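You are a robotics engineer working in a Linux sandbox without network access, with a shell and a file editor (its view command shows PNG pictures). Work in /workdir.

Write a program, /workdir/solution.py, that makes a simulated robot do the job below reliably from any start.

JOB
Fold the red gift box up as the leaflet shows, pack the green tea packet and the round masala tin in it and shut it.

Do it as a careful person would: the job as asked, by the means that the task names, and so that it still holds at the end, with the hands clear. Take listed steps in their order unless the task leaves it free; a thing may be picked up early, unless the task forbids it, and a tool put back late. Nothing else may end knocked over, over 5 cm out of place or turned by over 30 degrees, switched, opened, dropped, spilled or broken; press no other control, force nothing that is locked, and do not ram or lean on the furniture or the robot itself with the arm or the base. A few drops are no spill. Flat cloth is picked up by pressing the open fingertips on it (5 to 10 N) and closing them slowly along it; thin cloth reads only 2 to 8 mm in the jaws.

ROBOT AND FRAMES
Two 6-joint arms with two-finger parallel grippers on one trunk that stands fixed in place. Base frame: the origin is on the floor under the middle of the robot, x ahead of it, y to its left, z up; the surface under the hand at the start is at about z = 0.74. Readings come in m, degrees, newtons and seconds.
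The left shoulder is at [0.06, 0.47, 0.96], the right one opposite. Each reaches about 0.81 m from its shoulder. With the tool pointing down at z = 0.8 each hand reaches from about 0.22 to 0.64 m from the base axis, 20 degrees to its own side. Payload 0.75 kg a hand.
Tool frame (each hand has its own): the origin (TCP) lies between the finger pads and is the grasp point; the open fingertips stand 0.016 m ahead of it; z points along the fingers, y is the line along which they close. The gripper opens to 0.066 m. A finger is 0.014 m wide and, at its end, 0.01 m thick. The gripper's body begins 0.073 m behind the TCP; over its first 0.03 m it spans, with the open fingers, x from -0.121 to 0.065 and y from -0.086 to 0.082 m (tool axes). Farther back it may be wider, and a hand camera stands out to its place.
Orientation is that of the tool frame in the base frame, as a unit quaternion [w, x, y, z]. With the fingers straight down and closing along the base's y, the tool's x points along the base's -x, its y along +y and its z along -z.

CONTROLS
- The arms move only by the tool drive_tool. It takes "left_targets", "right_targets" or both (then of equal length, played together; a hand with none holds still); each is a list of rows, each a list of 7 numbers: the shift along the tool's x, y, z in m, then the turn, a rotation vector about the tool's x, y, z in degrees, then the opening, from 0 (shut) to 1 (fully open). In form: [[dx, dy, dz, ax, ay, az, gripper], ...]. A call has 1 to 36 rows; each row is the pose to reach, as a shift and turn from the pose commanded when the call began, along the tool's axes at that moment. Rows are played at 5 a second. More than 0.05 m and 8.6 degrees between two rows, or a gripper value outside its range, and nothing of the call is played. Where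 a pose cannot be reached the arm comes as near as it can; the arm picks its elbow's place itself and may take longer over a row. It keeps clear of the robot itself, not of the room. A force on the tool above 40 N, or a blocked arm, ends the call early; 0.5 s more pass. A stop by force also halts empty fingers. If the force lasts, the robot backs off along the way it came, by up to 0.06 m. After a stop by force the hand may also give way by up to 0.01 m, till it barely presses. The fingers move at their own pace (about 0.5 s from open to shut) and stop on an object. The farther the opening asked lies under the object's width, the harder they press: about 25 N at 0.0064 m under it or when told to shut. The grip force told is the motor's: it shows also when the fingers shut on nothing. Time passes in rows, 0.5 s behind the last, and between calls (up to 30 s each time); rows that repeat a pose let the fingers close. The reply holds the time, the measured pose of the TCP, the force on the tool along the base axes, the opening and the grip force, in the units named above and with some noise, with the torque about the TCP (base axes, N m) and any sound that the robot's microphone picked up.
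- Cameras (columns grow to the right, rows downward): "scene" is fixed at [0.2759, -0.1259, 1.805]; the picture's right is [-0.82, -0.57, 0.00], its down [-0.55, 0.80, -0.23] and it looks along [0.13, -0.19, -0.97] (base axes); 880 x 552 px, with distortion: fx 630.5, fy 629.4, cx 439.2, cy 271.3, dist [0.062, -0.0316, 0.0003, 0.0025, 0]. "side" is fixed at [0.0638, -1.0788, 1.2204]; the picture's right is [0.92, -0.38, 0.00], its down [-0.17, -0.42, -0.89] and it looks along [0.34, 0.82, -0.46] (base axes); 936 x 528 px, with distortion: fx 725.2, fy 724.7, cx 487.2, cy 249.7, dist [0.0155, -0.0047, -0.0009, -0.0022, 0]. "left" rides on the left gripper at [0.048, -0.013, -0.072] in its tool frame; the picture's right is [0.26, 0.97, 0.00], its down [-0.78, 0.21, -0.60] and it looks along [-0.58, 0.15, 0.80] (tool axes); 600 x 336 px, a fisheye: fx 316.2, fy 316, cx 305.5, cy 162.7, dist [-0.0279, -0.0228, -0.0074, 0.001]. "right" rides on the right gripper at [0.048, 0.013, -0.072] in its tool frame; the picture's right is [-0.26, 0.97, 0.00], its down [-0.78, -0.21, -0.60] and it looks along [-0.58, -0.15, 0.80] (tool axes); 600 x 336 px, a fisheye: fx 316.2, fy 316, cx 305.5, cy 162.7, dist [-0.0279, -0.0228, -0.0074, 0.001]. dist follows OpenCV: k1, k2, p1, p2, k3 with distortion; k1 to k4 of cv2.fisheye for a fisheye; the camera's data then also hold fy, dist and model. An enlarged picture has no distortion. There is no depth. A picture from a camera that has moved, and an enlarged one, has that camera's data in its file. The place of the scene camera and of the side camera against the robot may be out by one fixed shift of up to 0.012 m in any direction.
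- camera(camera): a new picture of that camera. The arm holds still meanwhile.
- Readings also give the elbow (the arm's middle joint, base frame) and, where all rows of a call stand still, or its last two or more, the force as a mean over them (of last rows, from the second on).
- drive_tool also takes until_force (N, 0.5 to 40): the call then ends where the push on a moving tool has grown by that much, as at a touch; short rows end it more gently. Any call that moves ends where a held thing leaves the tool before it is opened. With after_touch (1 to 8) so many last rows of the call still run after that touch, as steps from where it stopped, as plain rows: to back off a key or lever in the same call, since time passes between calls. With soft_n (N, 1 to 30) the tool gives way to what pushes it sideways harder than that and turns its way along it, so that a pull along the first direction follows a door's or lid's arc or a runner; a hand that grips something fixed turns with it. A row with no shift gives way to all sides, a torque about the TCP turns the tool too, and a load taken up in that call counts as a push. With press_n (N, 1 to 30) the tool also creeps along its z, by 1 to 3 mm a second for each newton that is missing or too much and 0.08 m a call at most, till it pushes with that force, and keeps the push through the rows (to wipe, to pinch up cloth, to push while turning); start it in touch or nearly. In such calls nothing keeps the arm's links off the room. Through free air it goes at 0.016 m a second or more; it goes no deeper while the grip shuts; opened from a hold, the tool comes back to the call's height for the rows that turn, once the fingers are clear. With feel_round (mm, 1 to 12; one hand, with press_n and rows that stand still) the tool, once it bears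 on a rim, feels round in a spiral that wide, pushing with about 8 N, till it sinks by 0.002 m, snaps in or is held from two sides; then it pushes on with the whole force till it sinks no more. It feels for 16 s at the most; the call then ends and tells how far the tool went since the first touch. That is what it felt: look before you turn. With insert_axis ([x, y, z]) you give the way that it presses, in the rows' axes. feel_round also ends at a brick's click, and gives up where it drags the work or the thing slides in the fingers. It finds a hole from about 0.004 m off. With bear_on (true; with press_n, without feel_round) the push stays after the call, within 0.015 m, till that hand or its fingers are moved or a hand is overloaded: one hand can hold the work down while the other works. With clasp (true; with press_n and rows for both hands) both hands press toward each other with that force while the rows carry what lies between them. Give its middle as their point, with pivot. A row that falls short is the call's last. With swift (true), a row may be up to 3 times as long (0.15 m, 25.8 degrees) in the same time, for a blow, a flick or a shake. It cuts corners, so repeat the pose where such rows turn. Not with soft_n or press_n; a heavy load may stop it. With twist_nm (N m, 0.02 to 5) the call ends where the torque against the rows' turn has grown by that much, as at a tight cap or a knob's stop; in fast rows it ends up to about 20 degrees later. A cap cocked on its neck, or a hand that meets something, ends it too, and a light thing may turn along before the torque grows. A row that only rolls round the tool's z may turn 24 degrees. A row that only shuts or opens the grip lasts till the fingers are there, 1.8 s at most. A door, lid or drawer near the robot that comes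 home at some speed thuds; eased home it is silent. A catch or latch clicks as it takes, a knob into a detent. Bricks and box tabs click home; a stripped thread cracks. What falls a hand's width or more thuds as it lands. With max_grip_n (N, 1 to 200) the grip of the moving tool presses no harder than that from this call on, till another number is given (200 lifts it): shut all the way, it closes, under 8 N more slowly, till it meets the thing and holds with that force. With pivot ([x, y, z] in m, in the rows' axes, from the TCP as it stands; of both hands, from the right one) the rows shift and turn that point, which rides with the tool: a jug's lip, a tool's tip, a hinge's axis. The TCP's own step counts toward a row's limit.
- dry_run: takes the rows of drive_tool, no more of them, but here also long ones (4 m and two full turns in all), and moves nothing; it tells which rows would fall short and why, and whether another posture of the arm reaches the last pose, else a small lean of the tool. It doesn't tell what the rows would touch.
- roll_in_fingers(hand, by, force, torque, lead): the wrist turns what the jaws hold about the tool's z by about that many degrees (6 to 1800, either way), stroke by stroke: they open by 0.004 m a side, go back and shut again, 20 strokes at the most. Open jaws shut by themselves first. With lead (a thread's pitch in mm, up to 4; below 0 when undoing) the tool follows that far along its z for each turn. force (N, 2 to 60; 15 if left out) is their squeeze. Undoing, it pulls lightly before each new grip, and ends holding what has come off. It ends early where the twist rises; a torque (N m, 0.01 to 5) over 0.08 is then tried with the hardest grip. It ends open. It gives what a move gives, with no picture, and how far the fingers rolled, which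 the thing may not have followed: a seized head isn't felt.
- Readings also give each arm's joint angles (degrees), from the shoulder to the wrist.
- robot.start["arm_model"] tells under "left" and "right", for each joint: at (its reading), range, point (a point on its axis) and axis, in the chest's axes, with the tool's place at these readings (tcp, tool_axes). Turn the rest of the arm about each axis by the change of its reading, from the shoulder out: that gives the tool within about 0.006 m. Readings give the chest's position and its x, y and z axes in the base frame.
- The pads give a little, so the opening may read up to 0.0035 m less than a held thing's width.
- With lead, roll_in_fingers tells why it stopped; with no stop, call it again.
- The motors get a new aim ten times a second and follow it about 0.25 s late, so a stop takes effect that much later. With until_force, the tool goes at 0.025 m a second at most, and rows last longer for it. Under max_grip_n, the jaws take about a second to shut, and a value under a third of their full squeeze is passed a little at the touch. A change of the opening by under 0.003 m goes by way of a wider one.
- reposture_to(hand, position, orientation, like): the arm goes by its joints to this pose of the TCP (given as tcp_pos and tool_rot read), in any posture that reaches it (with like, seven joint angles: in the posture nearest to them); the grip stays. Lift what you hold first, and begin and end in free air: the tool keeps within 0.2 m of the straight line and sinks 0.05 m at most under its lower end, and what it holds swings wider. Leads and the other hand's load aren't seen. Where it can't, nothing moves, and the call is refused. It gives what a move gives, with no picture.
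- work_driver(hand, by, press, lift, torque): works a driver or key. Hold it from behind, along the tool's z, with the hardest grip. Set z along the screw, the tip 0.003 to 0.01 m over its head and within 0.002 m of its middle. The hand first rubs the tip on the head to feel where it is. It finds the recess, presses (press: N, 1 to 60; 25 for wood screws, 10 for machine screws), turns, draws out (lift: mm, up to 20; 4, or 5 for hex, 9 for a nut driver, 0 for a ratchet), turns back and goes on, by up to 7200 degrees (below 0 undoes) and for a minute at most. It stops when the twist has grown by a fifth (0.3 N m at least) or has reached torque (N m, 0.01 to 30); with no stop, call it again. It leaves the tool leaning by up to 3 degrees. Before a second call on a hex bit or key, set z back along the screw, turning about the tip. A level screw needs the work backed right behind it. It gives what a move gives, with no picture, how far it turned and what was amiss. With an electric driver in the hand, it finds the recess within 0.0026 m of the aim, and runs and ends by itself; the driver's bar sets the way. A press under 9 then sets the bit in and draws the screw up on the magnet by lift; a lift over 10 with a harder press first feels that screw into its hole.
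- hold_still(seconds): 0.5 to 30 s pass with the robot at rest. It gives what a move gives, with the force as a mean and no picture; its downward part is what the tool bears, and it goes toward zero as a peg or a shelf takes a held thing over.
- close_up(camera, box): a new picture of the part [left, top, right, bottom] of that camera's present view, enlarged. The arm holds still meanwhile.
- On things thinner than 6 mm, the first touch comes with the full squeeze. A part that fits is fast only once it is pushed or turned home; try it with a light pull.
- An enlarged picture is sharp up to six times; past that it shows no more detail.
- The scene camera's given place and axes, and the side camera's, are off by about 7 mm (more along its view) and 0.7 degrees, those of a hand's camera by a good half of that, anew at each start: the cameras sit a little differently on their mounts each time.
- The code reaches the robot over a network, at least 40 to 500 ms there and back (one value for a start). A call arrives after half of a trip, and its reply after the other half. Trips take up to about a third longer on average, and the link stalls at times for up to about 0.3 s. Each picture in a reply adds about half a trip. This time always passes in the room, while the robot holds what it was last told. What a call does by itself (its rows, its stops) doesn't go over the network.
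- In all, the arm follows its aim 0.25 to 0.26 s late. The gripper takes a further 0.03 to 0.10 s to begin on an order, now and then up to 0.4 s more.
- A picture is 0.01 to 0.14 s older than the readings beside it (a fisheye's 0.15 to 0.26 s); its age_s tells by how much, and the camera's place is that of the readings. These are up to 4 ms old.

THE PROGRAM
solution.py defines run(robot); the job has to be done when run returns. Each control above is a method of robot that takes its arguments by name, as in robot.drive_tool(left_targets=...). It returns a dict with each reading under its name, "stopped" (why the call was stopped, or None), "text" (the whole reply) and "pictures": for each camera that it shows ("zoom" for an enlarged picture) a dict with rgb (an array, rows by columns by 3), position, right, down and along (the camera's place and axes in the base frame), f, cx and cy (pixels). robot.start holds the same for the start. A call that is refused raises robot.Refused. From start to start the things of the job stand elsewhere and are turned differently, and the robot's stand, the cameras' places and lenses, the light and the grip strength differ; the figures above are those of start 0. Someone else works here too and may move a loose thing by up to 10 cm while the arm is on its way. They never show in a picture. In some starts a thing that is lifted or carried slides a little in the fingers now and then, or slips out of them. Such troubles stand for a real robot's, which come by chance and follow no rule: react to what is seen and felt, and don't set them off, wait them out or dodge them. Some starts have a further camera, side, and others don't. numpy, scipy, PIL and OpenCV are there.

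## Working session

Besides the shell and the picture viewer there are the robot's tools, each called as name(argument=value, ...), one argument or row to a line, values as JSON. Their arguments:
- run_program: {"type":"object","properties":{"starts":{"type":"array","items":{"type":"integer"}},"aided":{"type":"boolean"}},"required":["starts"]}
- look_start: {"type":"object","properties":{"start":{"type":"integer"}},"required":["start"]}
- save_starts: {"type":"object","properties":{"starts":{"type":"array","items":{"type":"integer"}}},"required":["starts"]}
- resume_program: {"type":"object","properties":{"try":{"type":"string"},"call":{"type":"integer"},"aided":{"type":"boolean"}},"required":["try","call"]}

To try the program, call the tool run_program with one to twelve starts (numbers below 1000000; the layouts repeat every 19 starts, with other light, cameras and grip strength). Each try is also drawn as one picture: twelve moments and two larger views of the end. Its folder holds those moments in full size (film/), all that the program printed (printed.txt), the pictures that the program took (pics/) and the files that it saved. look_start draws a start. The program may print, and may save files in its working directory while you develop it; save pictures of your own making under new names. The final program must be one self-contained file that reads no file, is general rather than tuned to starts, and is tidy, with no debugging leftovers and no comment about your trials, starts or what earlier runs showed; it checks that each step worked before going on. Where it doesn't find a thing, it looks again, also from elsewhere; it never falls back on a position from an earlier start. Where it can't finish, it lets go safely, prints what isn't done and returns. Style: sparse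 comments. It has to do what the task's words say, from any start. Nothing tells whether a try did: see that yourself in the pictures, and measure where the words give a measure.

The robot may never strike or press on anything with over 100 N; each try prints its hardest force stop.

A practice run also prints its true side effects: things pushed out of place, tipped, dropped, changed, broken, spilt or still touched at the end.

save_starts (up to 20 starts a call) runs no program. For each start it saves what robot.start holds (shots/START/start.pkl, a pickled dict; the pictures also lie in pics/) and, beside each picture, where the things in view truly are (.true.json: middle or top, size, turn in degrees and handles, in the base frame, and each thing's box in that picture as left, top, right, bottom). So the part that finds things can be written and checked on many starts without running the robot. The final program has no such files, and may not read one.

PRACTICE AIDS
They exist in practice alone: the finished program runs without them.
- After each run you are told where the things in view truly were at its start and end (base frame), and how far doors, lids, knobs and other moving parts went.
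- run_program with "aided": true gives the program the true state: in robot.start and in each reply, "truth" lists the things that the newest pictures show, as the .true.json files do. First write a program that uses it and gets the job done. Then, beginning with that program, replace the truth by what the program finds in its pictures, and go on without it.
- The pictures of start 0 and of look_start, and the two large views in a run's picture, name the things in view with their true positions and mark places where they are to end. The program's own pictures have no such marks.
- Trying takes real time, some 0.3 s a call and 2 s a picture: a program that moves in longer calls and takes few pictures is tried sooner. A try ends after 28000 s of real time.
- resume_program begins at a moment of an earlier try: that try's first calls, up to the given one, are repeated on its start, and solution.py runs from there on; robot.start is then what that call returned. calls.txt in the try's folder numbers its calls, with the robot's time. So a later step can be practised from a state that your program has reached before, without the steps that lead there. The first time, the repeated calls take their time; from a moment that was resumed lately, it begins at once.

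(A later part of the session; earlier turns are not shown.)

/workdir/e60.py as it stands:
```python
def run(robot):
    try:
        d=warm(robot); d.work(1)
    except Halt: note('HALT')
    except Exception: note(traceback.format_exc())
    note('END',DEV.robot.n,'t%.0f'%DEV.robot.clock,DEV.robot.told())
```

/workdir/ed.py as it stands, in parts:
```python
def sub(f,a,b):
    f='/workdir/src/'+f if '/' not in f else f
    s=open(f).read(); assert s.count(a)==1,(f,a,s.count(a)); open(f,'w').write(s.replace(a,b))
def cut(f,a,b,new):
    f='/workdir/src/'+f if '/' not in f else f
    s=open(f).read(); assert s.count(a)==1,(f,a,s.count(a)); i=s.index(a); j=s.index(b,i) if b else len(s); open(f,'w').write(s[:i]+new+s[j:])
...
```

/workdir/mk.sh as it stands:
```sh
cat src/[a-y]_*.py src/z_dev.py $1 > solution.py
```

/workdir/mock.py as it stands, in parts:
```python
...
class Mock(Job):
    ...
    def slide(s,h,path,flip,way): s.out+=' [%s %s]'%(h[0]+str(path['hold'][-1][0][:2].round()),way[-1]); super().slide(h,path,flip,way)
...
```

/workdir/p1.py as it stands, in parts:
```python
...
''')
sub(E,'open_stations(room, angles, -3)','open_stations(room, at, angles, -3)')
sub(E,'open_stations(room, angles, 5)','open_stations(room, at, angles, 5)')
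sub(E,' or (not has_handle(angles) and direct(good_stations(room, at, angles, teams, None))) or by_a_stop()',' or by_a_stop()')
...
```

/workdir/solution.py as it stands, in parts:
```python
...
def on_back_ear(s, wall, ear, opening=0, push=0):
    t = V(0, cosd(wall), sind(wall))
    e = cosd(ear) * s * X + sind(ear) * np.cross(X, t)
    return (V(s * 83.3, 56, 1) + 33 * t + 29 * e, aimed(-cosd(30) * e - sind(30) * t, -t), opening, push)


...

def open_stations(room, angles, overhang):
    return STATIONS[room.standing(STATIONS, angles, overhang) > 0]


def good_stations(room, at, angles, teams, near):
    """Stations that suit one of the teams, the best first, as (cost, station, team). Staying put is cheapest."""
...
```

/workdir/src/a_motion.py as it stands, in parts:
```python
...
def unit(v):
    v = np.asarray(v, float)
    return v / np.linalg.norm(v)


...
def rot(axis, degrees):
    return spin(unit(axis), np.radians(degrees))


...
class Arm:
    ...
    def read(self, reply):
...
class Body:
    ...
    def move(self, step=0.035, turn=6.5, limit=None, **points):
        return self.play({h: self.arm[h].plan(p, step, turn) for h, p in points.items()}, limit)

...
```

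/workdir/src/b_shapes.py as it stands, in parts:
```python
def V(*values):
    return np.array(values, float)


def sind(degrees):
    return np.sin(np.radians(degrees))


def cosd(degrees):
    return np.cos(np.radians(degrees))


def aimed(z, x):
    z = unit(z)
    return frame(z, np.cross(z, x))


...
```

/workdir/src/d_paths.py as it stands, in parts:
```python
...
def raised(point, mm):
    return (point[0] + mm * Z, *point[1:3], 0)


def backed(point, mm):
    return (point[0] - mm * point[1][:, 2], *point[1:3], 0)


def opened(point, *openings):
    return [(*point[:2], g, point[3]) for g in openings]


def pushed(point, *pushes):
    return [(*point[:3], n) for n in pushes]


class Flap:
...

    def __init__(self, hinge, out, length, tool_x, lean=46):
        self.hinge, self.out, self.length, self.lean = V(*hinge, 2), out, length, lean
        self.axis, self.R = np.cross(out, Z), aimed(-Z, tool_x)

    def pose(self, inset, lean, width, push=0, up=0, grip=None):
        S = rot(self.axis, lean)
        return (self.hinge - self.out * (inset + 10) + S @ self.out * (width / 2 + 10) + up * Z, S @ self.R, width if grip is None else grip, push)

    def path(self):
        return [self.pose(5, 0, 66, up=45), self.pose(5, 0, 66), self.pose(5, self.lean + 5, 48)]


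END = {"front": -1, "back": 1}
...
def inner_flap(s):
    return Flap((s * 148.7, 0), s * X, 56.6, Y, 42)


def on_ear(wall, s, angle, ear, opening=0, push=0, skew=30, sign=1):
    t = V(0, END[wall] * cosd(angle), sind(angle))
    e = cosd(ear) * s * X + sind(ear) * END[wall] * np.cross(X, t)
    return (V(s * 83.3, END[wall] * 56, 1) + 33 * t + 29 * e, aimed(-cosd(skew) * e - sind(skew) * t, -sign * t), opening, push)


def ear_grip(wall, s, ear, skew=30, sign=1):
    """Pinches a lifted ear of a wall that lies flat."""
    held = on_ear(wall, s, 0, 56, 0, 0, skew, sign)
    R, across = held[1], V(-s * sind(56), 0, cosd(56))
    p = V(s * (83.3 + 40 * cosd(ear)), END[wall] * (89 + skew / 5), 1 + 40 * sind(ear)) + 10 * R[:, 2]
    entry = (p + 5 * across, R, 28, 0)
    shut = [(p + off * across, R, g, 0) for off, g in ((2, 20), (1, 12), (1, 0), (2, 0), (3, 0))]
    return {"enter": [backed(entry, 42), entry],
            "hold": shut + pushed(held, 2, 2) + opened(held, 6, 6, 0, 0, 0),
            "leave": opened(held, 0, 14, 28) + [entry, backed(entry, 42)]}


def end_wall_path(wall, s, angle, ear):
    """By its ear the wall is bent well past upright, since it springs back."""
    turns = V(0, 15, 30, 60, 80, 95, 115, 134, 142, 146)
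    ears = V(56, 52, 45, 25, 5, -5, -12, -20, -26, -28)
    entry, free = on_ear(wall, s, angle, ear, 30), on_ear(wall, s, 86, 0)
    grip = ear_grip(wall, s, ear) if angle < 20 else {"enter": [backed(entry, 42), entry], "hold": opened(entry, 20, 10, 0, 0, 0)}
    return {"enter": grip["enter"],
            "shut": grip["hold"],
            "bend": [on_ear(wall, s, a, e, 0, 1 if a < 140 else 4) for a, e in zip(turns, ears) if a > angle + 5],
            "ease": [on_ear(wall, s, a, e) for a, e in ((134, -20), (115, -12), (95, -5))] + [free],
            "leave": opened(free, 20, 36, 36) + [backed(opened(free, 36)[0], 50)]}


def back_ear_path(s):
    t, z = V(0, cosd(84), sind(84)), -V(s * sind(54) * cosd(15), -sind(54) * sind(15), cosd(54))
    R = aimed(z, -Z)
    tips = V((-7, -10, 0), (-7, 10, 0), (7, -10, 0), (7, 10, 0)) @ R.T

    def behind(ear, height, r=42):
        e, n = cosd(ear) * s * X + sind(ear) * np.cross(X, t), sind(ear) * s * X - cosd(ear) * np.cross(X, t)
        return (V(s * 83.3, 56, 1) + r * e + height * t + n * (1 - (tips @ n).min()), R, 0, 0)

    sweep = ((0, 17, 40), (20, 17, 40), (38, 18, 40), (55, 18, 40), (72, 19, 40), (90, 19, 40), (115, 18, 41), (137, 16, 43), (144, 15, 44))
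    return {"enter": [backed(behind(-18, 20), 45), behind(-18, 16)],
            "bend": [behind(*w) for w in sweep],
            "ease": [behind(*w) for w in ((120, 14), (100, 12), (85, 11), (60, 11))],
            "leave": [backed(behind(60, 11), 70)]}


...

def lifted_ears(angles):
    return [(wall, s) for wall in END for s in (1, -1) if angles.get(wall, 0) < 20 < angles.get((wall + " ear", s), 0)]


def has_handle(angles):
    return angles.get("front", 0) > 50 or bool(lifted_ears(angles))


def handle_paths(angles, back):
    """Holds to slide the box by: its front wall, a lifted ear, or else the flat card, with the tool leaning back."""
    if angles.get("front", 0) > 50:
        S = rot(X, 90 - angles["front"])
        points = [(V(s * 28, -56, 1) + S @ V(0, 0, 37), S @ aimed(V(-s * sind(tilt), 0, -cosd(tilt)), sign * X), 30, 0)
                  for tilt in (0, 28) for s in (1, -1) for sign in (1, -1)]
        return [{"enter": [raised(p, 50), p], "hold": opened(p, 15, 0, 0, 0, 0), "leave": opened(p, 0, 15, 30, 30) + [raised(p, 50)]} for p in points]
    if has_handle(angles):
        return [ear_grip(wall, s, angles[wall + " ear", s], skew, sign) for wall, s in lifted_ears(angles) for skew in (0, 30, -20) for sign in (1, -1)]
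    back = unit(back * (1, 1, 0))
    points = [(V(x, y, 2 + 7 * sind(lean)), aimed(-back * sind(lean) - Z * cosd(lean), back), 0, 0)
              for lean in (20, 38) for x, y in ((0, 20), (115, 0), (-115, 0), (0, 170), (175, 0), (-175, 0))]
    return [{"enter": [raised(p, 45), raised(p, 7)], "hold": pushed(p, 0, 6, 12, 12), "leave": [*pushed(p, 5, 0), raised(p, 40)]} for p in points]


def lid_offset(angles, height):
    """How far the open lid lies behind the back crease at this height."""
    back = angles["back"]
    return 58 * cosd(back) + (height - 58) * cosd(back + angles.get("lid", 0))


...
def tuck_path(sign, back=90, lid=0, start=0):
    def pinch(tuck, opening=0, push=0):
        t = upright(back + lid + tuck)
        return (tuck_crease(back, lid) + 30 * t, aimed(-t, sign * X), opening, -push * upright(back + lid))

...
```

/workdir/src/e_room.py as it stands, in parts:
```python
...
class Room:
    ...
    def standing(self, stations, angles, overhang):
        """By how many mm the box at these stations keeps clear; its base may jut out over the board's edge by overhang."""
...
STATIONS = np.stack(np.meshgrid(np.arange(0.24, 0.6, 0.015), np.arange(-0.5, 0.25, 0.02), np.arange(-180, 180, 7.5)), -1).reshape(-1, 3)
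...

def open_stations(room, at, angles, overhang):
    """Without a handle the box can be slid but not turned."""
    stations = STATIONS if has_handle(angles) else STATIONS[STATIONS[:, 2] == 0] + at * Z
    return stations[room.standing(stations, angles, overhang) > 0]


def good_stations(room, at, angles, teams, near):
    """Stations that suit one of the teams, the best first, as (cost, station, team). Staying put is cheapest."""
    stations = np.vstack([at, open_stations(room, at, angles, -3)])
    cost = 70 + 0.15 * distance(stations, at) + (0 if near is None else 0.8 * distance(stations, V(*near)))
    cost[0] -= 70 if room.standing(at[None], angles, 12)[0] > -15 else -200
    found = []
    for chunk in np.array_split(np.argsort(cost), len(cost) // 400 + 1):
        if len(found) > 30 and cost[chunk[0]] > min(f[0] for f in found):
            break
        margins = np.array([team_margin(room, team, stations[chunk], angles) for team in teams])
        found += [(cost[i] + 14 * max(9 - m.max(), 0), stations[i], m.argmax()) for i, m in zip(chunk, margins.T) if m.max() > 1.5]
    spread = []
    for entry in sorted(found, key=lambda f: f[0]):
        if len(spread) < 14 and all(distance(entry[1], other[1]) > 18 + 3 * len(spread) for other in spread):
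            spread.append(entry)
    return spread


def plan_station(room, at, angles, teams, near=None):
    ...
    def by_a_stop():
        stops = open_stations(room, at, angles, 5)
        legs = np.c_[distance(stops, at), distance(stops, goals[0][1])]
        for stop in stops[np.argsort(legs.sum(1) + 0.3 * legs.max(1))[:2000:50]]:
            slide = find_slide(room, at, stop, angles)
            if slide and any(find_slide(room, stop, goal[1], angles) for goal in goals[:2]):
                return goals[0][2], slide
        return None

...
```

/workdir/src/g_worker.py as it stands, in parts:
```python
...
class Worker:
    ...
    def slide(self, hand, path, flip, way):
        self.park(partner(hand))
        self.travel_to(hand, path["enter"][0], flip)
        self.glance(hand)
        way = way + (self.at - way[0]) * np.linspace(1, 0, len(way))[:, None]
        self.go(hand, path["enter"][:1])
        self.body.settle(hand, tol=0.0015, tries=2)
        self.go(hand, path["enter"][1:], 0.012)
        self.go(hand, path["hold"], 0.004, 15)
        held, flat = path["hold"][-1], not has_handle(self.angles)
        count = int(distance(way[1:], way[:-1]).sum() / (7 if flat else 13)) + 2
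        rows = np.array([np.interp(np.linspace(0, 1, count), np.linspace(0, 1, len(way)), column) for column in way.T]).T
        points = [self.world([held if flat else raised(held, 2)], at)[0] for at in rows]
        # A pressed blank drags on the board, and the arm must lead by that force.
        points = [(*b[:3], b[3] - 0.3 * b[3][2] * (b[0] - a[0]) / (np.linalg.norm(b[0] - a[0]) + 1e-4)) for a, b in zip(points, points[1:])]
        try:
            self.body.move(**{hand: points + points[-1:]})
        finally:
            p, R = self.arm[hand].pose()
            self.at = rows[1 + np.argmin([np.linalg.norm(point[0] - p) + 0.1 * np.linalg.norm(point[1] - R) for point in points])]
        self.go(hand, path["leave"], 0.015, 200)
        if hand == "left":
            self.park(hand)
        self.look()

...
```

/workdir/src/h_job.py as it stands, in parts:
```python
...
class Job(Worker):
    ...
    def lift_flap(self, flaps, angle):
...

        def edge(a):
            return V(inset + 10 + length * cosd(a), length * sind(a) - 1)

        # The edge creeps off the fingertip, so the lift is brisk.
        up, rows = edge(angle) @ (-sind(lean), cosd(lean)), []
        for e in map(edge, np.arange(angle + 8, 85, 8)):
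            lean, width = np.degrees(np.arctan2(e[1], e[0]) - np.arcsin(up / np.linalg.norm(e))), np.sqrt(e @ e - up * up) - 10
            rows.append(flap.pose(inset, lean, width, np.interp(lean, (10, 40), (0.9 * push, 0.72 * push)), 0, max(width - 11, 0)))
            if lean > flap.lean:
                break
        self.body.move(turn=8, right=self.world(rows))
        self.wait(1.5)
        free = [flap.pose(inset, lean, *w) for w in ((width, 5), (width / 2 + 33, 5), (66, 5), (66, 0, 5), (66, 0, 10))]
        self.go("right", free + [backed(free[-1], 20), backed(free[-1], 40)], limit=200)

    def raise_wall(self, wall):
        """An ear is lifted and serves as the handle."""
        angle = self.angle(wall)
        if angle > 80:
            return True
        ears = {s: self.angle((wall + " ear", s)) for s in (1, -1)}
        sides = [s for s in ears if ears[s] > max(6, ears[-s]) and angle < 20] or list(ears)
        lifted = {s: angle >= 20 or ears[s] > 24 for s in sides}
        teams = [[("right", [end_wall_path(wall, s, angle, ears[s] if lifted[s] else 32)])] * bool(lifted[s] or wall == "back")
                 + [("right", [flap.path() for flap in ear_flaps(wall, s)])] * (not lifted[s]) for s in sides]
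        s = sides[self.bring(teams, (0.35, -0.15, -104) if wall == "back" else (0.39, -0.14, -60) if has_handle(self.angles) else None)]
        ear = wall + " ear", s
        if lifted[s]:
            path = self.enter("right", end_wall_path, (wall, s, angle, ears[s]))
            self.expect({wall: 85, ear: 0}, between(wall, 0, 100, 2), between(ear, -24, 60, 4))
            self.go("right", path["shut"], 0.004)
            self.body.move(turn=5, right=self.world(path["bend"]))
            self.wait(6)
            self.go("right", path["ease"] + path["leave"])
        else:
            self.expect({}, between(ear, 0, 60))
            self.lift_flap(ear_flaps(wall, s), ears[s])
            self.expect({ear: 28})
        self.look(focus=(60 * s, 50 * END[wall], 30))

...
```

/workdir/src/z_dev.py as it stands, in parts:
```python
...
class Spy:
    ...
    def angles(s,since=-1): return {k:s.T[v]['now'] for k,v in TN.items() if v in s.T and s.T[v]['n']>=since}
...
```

```bash
cd /workdir && python3 - <<'E'
s=open('mock.py').read().split('\n')
s=[("    def slide(s,h,path,flip,way): s.out+=' [%s %s]'%(h[0]+str(path['hold'][-1][0][:2].round()),way[-1]); super().slide(h,path,flip,way)" if l.startswith('    def slide(') else l) for l in s]
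open('mock.py','w').write('\n'.join(s))
E
export OMP_NUM_THREADS=1; (UPTO=crease_side timeout 500 python3 mock.py -v 0 1 2 3 4 5 6 7 8 9 > v/m1.txt 2>&1 &) ; UPTO=crease_side timeout 500 python3 mock.py -v 10 11 12 13 14 15 16 17 18 > v/m2.txt 2>&1; sleep 20; cat v/m1.txt v/m2.txt | grep -v "get_ready" | cut -c1-260
```

```text
LAYOUT 0
   clear_place sim 77 cpu 12  pick('right', 330, 15, 0) down[ 0.138 -0.761 60. ] pick('right', 0, 15, 0) down[ 0.244 -0.654 210. ]
   raise_wall front sim 110 cpu 5  L [r[100. -89.] [ 0.405 -0.16 -60. ]] L L
   raise_wall back sim 101 cpu 7  [r[ 28. -59.] [ 0.36 -0.2 -105. ]] L L L
Stopped: end. Not done: creasing a side, a back ear, a front ear, the left side wall, the right side wall, packing the tin, making room for the tea, packing the tea, the left wing, the right wing, the tuck flap, shutting the lid.
  total sim 427 calls 137 cpu 35
LAYOUT 1
   clear_place sim 0 cpu 0 
   raise_wall front sim 117 cpu 4 
 TROUBLE the right hand can't reach [ 0.366 -0.056 0.77 ] ['raise_wall', 'lift_flap', 'move', 'plan'] L
 TROUBLE the right hand can't reach [ 0.366 -0.056 0.77 ] ['raise_wall', 'lift_flap', 'move', 'plan'] L
 TROUBLE the right hand can't reach [ 0.366 -0.056 0.77 ] ['raise_wall', 'lift_flap', 'move', 'plan'] L
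 TROUBLE the right hand can't reach [ 0.366 -0.056 0.77 ] ['raise_wall', 'lift_flap', 'move', 'plan']
Stopped: the right hand can't reach [ 0.366 -0.056  0.77 ]. Not done: the front wall, the back wall, creasing a side, a back ear, a front ear, the left side wall, the right side wall, packing the tin, making room for the tea, packing the tea, the left wing, th
  total sim 234 calls 91 cpu 12
LAYOUT 2
   clear_place sim 0 cpu 0 
   raise_wall front sim 124 cpu 7  [r[-115. 0.] [ 0.33 -0.12 -90. ]] L L [r[100. -89.] [ 0.36 -0.14 -52.5 ]] L L
   raise_wall back sim 99 cpu 6  [r[ 28. -59.] [ 0.33 -0.16 -105. ]] L L L
Stopped: end. Not done: creasing a side, a back ear, a front ear, the left side wall, the right side wall, packing the tin, making room for the tea, packing the tea, the left wing, the right wing, the tuck flap, shutting the lid.
  total sim 356 calls 113 cpu 23
LAYOUT 3
   clear_place sim 0 cpu 0 
   raise_wall front sim 154 cpu 16  L [l[-100. -89.] [ 0.375 -0.16 -60. ]] L [r[-100. -89.] [ 0.405 -0.26 -300. ]] L L
   raise_wall back sim 106 cpu 6  [r[-28. -59.] [ 0.33 -0.16 -105. ]] L L L
Stopped: end. Not done: creasing a side, a back ear, a front ear, the left side wall, the right side wall, packing the tin, making room for the tea, packing the tea, the left wing, the right wing, the tuck flap, shutting the lid.
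  total sim 398 calls 121 cpu 32
LAYOUT 4
   clear_place sim 0 cpu 0 
   raise_wall front sim 64 cpu 44  [r[ 0. 170.] [ 0.36 -0.14 -139. ]] L L
 TROUBLE the box can't be slid to a place where the hands reach it ['raise_wall', 'bring', 'plan', 'plan_station'] L
 TROUBLE the box can't be slid to a place where the hands reach it ['raise_wall', 'bring', 'plan', 'plan_station'] L
 TROUBLE the box can't be slid to a place where the hands reach it ['raise_wall', 'bring', 'plan', 'plan_station']
Stopped: the box can't be slid to a place where the hands reach it. Not done: the front wall, the back wall, creasing a side, a back ear, a front ear, the left side wall, the right side wall, packing the tin, making room for the tea, packing the tea, the left 
  total sim 187 calls 61 cpu 54
LAYOUT 5
   clear_place sim 0 cpu 0 
   raise_wall front sim 117 cpu 4 
 TROUBLE the right hand can't reach [ 0.378 -0.018 0.772] ['raise_wall', 'lift_flap', 'move', 'plan'] L
 TROUBLE the right hand can't reach [ 0.378 -0.018 0.772] ['raise_wall', 'lift_flap', 'move', 'plan'] L
 TROUBLE the right hand can't reach [ 0.378 -0.018 0.772] ['raise_wall', 'lift_flap', 'move', 'plan'] L
 TROUBLE the right hand can't reach [ 0.378 -0.018 0.772] ['raise_wall', 'lift_flap', 'move', 'plan']
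Stopped: the right hand can't reach [ 0.378 -0.018  0.772]. Not done: the front wall, the back wall, creasing a side, a back ear, a front ear, the left side wall, the right side wall, packing the tin, making room for the tea, packing the tea, the left wing, th
  total sim 248 calls 95 cpu 15
LAYOUT 6
   clear_place sim 0 cpu 0 
   raise_wall front sim 98 cpu 7  L [r[-100. -89.] [ 0.405 -0.26 60. ]] L L
   raise_wall back sim 105 cpu 8  [r[-28. -59.] [ 0.33 -0.16 255. ]] L L L
Stopped: end. Not done: creasing a side, a back ear, a front ear, the left side wall, the right side wall, packing the tin, making room for the tea, packing the tea, the left wing, the right wing, the tuck flap, shutting the lid.
  total sim 329 calls 104 cpu 25
LAYOUT 7
   clear_place sim 0 cpu 0 
   raise_wall front sim 128 cpu 7  [r[ 0. 170.] [ 0.33 -0.12 -141. ]] L
 TROUBLE the right hand can't reach [0.358 0.004 0.77 ] ['raise_wall', 'lift_flap', 'move', 'plan'] L
 TROUBLE the right hand can't reach [0.358 0.004 0.77 ] ['raise_wall', 'lift_flap', 'move', 'plan'] L
 TROUBLE the right hand can't reach [0.358 0.004 0.77 ] ['raise_wall', 'lift_flap', 'move', 'plan'] L
 TROUBLE the right hand can't reach [0.358 0.004 0.77 ] ['raise_wall', 'lift_flap', 'move', 'plan']
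Stopped: the right hand can't reach [0.358 0.004 0.77 ]. Not done: the front wall, the back wall, creasing a side, a back ear, a front ear, the left side wall, the right side wall, packing the tin, making room for the tea, packing the tea, the left wing, the r
  total sim 264 calls 94 cpu 20
LAYOUT 8
   clear_place sim 0 cpu 0 
   raise_wall front sim 98 cpu 6  L [r[100. -89.] [ 0.36 -0.14 -52.5 ]] L L
   raise_wall back sim 100 cpu 6  [r[ 28. -59.] [ 0.33 -0.16 -105. ]] L L L
Stopped: end. Not done: creasing a side, a back ear, a front ear, the left side wall, the right side wall, packing the tin, making room for the tea, packing the tea, the left wing, the right wing, the tuck flap, shutting the lid.
  total sim 333 calls 105 cpu 24
LAYOUT 9
   clear_place sim 0 cpu 0 
   raise_wall front sim 95 cpu 4  L [r[100. -89.] [ 0.36 -0.14 -52.5 ]] L L
   raise_wall back sim 99 cpu 7  [r[ 28. -59.] [ 0.33 -0.16 -105. ]] L L L
Stopped: end. Not done: creasing a side, a back ear, a front ear, the left side wall, the right side wall, packing the tin, making room for the tea, packing the tea, the left wing, the right wing, the tuck flap, shutting the lid.
  total sim 325 calls 103 cpu 22
LAYOUT 10
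   clear_place sim 44 cpu 4  pick('left', 330, 15, 0) down[0.456 0.114 0. ]
   raise_wall front sim 141 cpu 19  L [l[-100. -89.] [ 0.24 -0.16 -150. ]] L [r[-100. -89.] [ 0.3 -0.14 -270. ]] L L
   raise_wall back sim 117 cpu 8  [r[ 28. -59.] [ 0.33 -0.12 -105. ]] L L L
Stopped: end. Not done: creasing a side, a back ear, a front ear, the left side wall, the right side wall, packing the tin, making room for the tea, packing the tea, the left wing, the right wing, the tuck flap, shutting the lid.
  total sim 435 calls 136 cpu 43
LAYOUT 11
   clear_place sim 0 cpu 0 
   raise_wall front sim 96 cpu 5  L [r[100. -89.] [ 0.36 -0.14 -52.5 ]] L L
   raise_wall back sim 99 cpu 6  [r[ 28. -59.] [ 0.33 -0.16 -105. ]] L L L
Stopped: end. Not done: creasing a side, a back ear, a front ear, the left side wall, the right side wall, packing the tin, making room for the tea, packing the tea, the left wing, the right wing, the tuck flap, shutting the lid.
  total sim 323 calls 103 cpu 20
LAYOUT 12
   clear_place sim 0 cpu 0 
   raise_wall front sim 157 cpu 14  L [l[-100. -89.] [ 0.42 -0.14 -45. ]] L [r[-100. -89.] [ 0.45 -0.1 22.5 ]] L L
   raise_wall back sim 106 cpu 6  [r[ 28. -59.] [ 0.33 -0.16 -105. ]] L L L
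Stopped: end. Not done: creasing a side, a back ear, a front ear, the left side wall, the right side wall, packing the tin, making room for the tea, packing the tea, the left wing, the right wing, the tuck flap, shutting the lid.
  total sim 391 calls 118 cpu 28
LAYOUT 13
   clear_place sim 86 cpu 11  pick('right', 300, 15, 0) down[ 0.09 -0.762 90. ] pick('right', 180, 15, 0) down[ 0.262 -0.637 30. ]
   raise_wall front sim 112 cpu 5  L [r[-100. -89.] [ 0.525 -0.2 -45. ]] L L
   raise_wall back sim 102 cpu 7  [r[ 28. -59.] [ 0.36 -0.2 -105. ]] L L L
Stopped: end. Not done: creasing a side, a back ear, a front ear, the left side wall, the right side wall, packing the tin, making room for the tea, packing the tea, the left wing, the right wing, the tuck flap, shutting the lid.
  total sim 428 calls 139 cpu 32
LAYOUT 14
   clear_place sim 0 cpu 0 
   raise_wall front sim 137 cpu 24  L [l[-100. -89.] [ 0.375 -0.26 -90. ]] L [r[-100. -89.] [ 0.465 -0.16 7.5 ]] L L
   raise_wall back sim 102 cpu 7  [r[ 28. -59.] [ 0.33 -0.16 -105. ]] L L L
Stopped: end. Not done: creasing a side, a back ear, a front ear, the left side wall, the right side wall, packing the tin, making room for the tea, packing the tea, the left wing, the right wing, the tuck flap, shutting the lid.
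  total sim 373 calls 116 cpu 41
LAYOUT 15
   clear_place sim 0 cpu 0 
   raise_wall front sim 63 cpu 35  [r[-115. 0.] [ 0.42 -0.2 153. ]] L L
 TROUBLE the box can't be slid to a place where the hands reach it ['raise_wall', 'bring', 'plan', 'plan_station'] L
 TROUBLE the box can't be slid to a place where the hands reach it ['raise_wall', 'bring', 'plan', 'plan_station'] L
 TROUBLE the box can't be slid to a place where the hands reach it ['raise_wall', 'bring', 'plan', 'plan_station']
Stopped: the box can't be slid to a place where the hands reach it. Not done: the front wall, the back wall, creasing a side, a back ear, a front ear, the left side wall, the right side wall, packing the tin, making room for the tea, packing the tea, the left 
  total sim 192 calls 66 cpu 46
LAYOUT 16
   clear_place sim 0 cpu 0 
   raise_wall front sim 155 cpu 20  L [l[-100. -89.] [ 0.45 -0.14 -22.5 ]] L [r[-100. -89.] [ 0.465 -0.14 7.5 ]] L L
   raise_wall back sim 103 cpu 7  [r[ 28. -59.] [ 0.33 -0.16 -105. ]] L L L
Stopped: end. Not done: creasing a side, a back ear, a front ear, the left side wall, the right side wall, packing the tin, making room for the tea, packing the tea, the left wing, the right wing, the tuck flap, shutting the lid.
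  total sim 380 calls 116 cpu 37
LAYOUT 17
   clear_place sim 0 cpu 0 
   raise_wall front sim 135 cpu 17  L [l[-100. -89.] [ 0.435 -0.12 -45. ]] L [r[-100. -89.] [ 0.465 -0.14 7.5 ]] L L
   raise_wall back sim 103 cpu 7  [r[ 28. -59.] [ 0.33 -0.16 -105. ]] L L L
Stopped: end. Not done: creasing a side, a back ear, a front ear, the left side wall, the right side wall, packing the tin, making room for the tea, packing the tea, the left wing, the right wing, the tuck flap, shutting the lid.
  total sim 361 calls 109 cpu 33
LAYOUT 18
   clear_place sim 0 cpu 0 
   raise_wall front sim 137 cpu 15  L [l[-100. -89.] [ 0.435 -0.16 -45. ]] L [r[-100. -89.] [ 0.465 -0.18 7.5 ]] L L
   raise_wall back sim 108 cpu 6  [r[ 28. -59.] [ 0.33 -0.16 -105. ]] L L L
Stopped: end. Not done: creasing a side, a back ear, a front ear, the left side wall, the right side wall, packing the tin, making room for the tea, packing the tea, the left wing, the right wing, the tuck flap, shutting the lid.
  total sim 378 calls 112 cpu 31
```

```bash
cd /workdir; grep -n -A22 "^def press_paths\|^def handle_paths\|^def flat" src_bak_1935/d_paths.py | cut -c1-220 | head -50
```

```text
188:def flat_handles(back):
189-    """Shut fingertips press the flat blank, with the tool leaning back toward its shoulder."""
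190-    back = unit(back * (1, 1, 0))
191-    return [(V(x, y, 2 + 7 * sind(lean)), aimed(-back * sind(lean) - Z * cosd(lean), back), 0, 0)
192-            for lean in (20, 38) for x, y in ((115, 0), (-115, 0), (175, 0), (-175, 0), (0, 170), (0, -20))]
193-
194-
195-def wall_handles(angle):
196-    S = rot(X, 90 - angle)
197-    return [(V(s * 28, -56, 1) + S @ V(0, 0, 37), S @ aimed(V(-s * sind(tilt), 0, -cosd(tilt)), sign * X), 30, 0)
198-            for tilt in (0, 28) for s in (1, -1) for sign in (1, -1)]
199-
200-
201-def handle_path(handle):
202-    if handle[2] == 0:
203-        return {"enter": [raised(handle, 45), raised(handle, 7)], "hold": pushed(handle, 0, 6, 12, 12), "leave": [*pushed(handle, 5, 0), raised(handle, 40)]}
204-    return {"enter": [raised(handle, 50), handle], "hold": opened(handle, 15, 0, 0, 0, 0), "leave": opened(handle, 0, 15, 30, 30) + [raised(handle, 50)]}
205-
206-
207-def lid_offset(angles, height):
208-    """How far the open lid lies behind the back crease at this height."""
209-    back = angles["back"]
210-    return 58 * cosd(back) + (height - 58) * cosd(back + angles.get("lid", 0))
```

```bash
cd /workdir && cp -r src src_bak_2000 && cat > p2.py <<'E'
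from ed import *
sub(D,"""        return [self.pose(5, 0, 66, up=45), self.pose(5, 0, 66), self.pose(5, self.lean + 5, 48)]""",
"""        return [self.pose(5, 0, 66, up=45)] + [self.pose(5, lean, 66 - lean / 3) for lean in np.linspace(0, self.lean + 1, 5)]""")
cut(D,"def lifted_ears(","def lid_offset(",'''def handle_paths(angles, back):
    """Holds to slide the box by: its front wall, or else open fingertips on the flat card, with the tool leaning back."""
    if angles.get("front", 0) > 50:
        S = rot(X, 90 - angles["front"])
        points = [(V(s * 28, -56, 1) + S @ V(0, 0, 37), S @ aimed(V(-s * sind(tilt), 0, -cosd(tilt)), sign * X), 30, 0)
                  for tilt in (0, 28) for s in (1, -1) for sign in (1, -1)]
        return [{"enter": [raised(p, 50), p], "hold": opened(p, 15, 0, 0, 0, 0), "leave": opened(p, 0, 15, 30, 30) + [raised(p, 50)]} for p in points]
    back = unit(back * (1, 1, 0))
    points = [(V(x, y, 2 + 7 * sind(lean)), aimed(-back * sind(lean) - Z * cosd(lean), back), 66, 0)
              for lean in (8, 22, 38) for x, y in ((0, 0), (0, 75), (0, 168), (125, 0), (-125, 0))]
    return [{"enter": [raised(p, 50), raised(p, 7)], "hold": pushed(p, 0, 7, 14, 14), "leave": [*pushed(p, 6, 0), raised(p, 45)]} for p in points]


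''')
cut(D,"def ear_grip(","def back_ear_path(",'''def end_wall_path(wall, s, angle, ear):
    """By its ear the wall is bent well past upright, since it springs back."""
    turns = V(0, 15, 30, 60, 80, 95, 115, 134, 142, 146)
    ears = V(56, 52, 45, 25, 5, -5, -12, -20, -26, -28)
    entry, free = on_ear(wall, s, angle, ear, 30), on_ear(wall, s, 86, 0)
    shut = opened(entry, 20, 10, 0, 0, 0)
    if angle < 20:
        held = on_ear(wall, s, 0, 56)
        R, across = held[1], V(-s * sind(56), 0, cosd(56))
        p = V(s * (83.3 + 40 * cosd(ear)), END[wall] * 95, 1 + 40 * sind(ear)) + 10 * R[:, 2]
        entry = (p + 5 * across, R, 28, 0)
        shut = [(p + off * across, R, g, 0) for off, g in ((2, 20), (1, 12), (1, 0), (2, 0), (3, 0))] + pushed(held, 2, 2) + opened(held, 6, 6, 0, 0, 0)
    return {"enter": [backed(entry, 42), entry],
            "shut": shut,
            "bend": [on_ear(wall, s, a, e, 0, 1 if a < 140 else 4) for a, e in zip(turns, ears) if a > angle + 5],
            "ease": [on_ear(wall, s, a, e) for a, e in ((134, -20), (115, -12), (95, -5))] + [free],
            "leave": opened(free, 20, 36, 36) + [backed(opened(free, 36)[0], 50)]}


''')
sub(D,"opening=0, push=0, skew=30, sign=1):","opening=0, push=0):")
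sub(D,"aimed(-cosd(skew) * e - sind(skew) * t, -sign * t)","aimed(-cosd(30) * e - sind(30) * t, -t)")
cut(E,"def open_stations(","def good_stations(",'''def open_stations(room, angles, overhang):
    return STATIONS[room.standing(STATIONS, angles, overhang) > 0]


''')
sub(E,"open_stations(room, at, angles, -3)","open_stations(room, angles, -3)")
sub(E,"open_stations(room, at, angles, 5)","open_stations(room, angles, 5)")
sub(G,"""held, flat = path["hold"][-1], not has_handle(self.angles)""","""held = path["hold"][-1]
        flat = held[3] > 0""")
cut(H,"        def edge(a):","        self.body.move(turn=8","""        a = np.arange(angle, 90)
        x, z = inset + 10 + length * cosd(a), length * sind(a) - 1
        up = z[0] * cosd(lean) - x[0] * sind(lean)
        leans, widths, rows = np.degrees(np.arctan2(z, x) - np.arcsin(up / np.hypot(x, z))), np.sqrt(x * x + z * z - up * up) - 10, []
        # The edge creeps off the fingertip, so the lift is brisk.
        for lean in np.linspace(lean, flap.lean, 8)[1:]:
            width = np.interp(lean, leans, widths)
            rows.append(flap.pose(inset, lean, width, np.interp(lean, (10, 40), (0.9 * push, 0.72 * push)), 0, max(width - 11, 0)))
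""")
sub(D,"tool_x, lean=46)","tool_x, lean=48)")
sub(D,"56.6, Y, 42)","56.6, Y, 44)")
sub(H,"""])] * bool(lifted[s] or wall == "back")
""","""])]
""")
sub(H,""" else (0.39, -0.14, -60) if has_handle(self.angles) else None)]""",""" else (0.38, -0.14, -60))]""")
E
python3 p2.py; cat ed.py; grep -n "has_handle\|lifted_ears\|ear_grip" src/*; export OMP_NUM_THREADS=1; (UPTO=crease_side timeout 500 python3 mock.py -v 0 1 2 3 4 5 6 7 8 9 > v/m1.txt 2>&1 &) ; UPTO=crease_side timeout 500 python3 mock.py -v 10 11 12 13 14 15 16 17 18 > v/m2.txt 2>&1; sleep 20; cat v/m1.txt v/m2.txt | grep -v "get_ready\|Stopped: end\|total\|clear_place" | cut -c1-200
```

```text
def sub(f,a,b):
    f='/workdir/src/'+f if '/' not in f else f
    s=open(f).read(); assert s.count(a)==1,(f,a,s.count(a)); open(f,'w').write(s.replace(a,b))
def cut(f,a,b,new):
    f='/workdir/src/'+f if '/' not in f else f
    s=open(f).read(); assert s.count(a)==1,(f,a,s.count(a)); i=s.index(a); j=s.index(b,i) if b else len(s); open(f,'w').write(s[:i]+new+s[j:])
A,B,C,D,E,F,G,H,Z='a_motion.py b_shapes.py c_vision.py d_paths.py e_room.py f_eyes.py g_worker.py h_job.py z_dev.py'.split()
LAYOUT 0
   raise_wall front sim 112 cpu 7  [r[0. 0.] [ 0.405 -0.16 300. ]] L L L
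   raise_wall back sim 101 cpu 7  [r[ 28. -59.] [ 0.36 -0.2 255. ]] L L L
LAYOUT 1
   raise_wall front sim 101 cpu 5  [r[0. 0.] [ 0.375 -0.14 -60. ]] L L L
   raise_wall back sim 99 cpu 6  [r[ 28. -59.] [ 0.33 -0.16 -105. ]] L L L
LAYOUT 2
   raise_wall front sim 97 cpu 6  [r[0. 0.] [ 0.36 -0.14 -52.5 ]] L L L
   raise_wall back sim 100 cpu 7  [r[ 28. -59.] [ 0.33 -0.16 -105. ]] L L L
LAYOUT 3
   raise_wall front sim 93 cpu 6  [r[0. 0.] [ 0.375 -0.14 -60. ]] L L L
   raise_wall back sim 100 cpu 6  [r[ 28. -59.] [ 0.33 -0.16 -105. ]] L L L
LAYOUT 4
   raise_wall front sim 97 cpu 6  [r[0. 0.] [ 0.375 -0.14 -60. ]] L L L
   raise_wall back sim 98 cpu 7  [r[ 28. -59.] [ 0.33 -0.16 -105. ]] L L L
LAYOUT 5
   raise_wall front sim 102 cpu 7  [r[0. 0.] [ 0.36 -0.14 -52.5 ]] L L L
   raise_wall back sim 99 cpu 7  [r[ 28. -59.] [ 0.33 -0.16 -105. ]] L L L
LAYOUT 6
   raise_wall front sim 100 cpu 5  [r[0. 0.] [ 0.375 -0.14 -52.5 ]] L L L
   raise_wall back sim 99 cpu 7  [r[ 28. -59.] [ 0.33 -0.16 -105. ]] L L L
LAYOUT 7
   raise_wall front sim 103 cpu 6  [r[0. 0.] [ 0.36 -0.14 -52.5 ]] L L L
   raise_wall back sim 100 cpu 6  [r[ 28. -59.] [ 0.33 -0.16 -105. ]] L L L
LAYOUT 8
   raise_wall front sim 96 cpu 6  [r[0. 0.] [ 0.36 -0.14 -52.5 ]] L L L
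   raise_wall back sim 100 cpu 6  [r[ 28. -59.] [ 0.33 -0.16 -105. ]] L L L
LAYOUT 9
   raise_wall front sim 97 cpu 6  [r[0. 0.] [ 0.36 -0.14 -52.5 ]] L L L
   raise_wall back sim 100 cpu 6  [r[ 28. -59.] [ 0.33 -0.16 -105. ]] L L L
LAYOUT 10
   raise_wall front sim 107 cpu 7  [r[0. 0.] [ 0.3 -0.14 -270. ]] L L L
   raise_wall back sim 117 cpu 8  [r[ 28. -59.] [ 0.33 -0.12 -105. ]] L L L
LAYOUT 11
   raise_wall front sim 94 cpu 5  [r[0. 0.] [ 0.36 -0.14 -52.5 ]] L L L
   raise_wall back sim 99 cpu 6  [r[ 28. -59.] [ 0.33 -0.16 -105. ]] L L L
LAYOUT 12
   raise_wall front sim 97 cpu 7  [r[0. 0.] [ 0.375 -0.14 -60. ]] L L L
   raise_wall back sim 100 cpu 7  [r[ 28. -59.] [ 0.33 -0.16 -105. ]] L L L
LAYOUT 13
   raise_wall front sim 107 cpu 7  [r[0. 0.] [ 0.405 -0.16 300. ]] L L L
   raise_wall back sim 100 cpu 8  [r[ 28. -59.] [ 0.36 -0.2 255. ]] L L L
LAYOUT 14
   raise_wall front sim 96 cpu 8  [r[0. 0.] [ 0.375 -0.14 -60. ]] L L L
   raise_wall back sim 99 cpu 7  [r[ 28. -59.] [ 0.33 -0.16 -105. ]] L L L
LAYOUT 15
   raise_wall front sim 102 cpu 5  [r[0. 0.] [ 0.39 -0.16 300. ]] L L L
   raise_wall back sim 96 cpu 6  [r[-28. -59.] [ 0.33 -0.18 255. ]] L L L
LAYOUT 16
   raise_wall front sim 95 cpu 8  [r[0. 0.] [ 0.375 -0.14 -60. ]] L L L
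   raise_wall back sim 100 cpu 6  [r[ 28. -59.] [ 0.33 -0.16 -105. ]] L L L
LAYOUT 17
   raise_wall front sim 97 cpu 8  [r[0. 0.] [ 0.375 -0.14 -60. ]] L L L
   raise_wall back sim 100 cpu 8  [r[ 28. -59.] [ 0.33 -0.16 -105. ]] L L L
LAYOUT 18
   raise_wall front sim 94 cpu 7  [r[0. 0.] [ 0.375 -0.14 -60. ]] L L L
   raise_wall back sim 99 cpu 6  [r[ 28. -59.] [ 0.33 -0.16 -105. ]] L L L
```

```bash
cd /workdir && sh mk.sh e60.py
```

```text
(no output)
```

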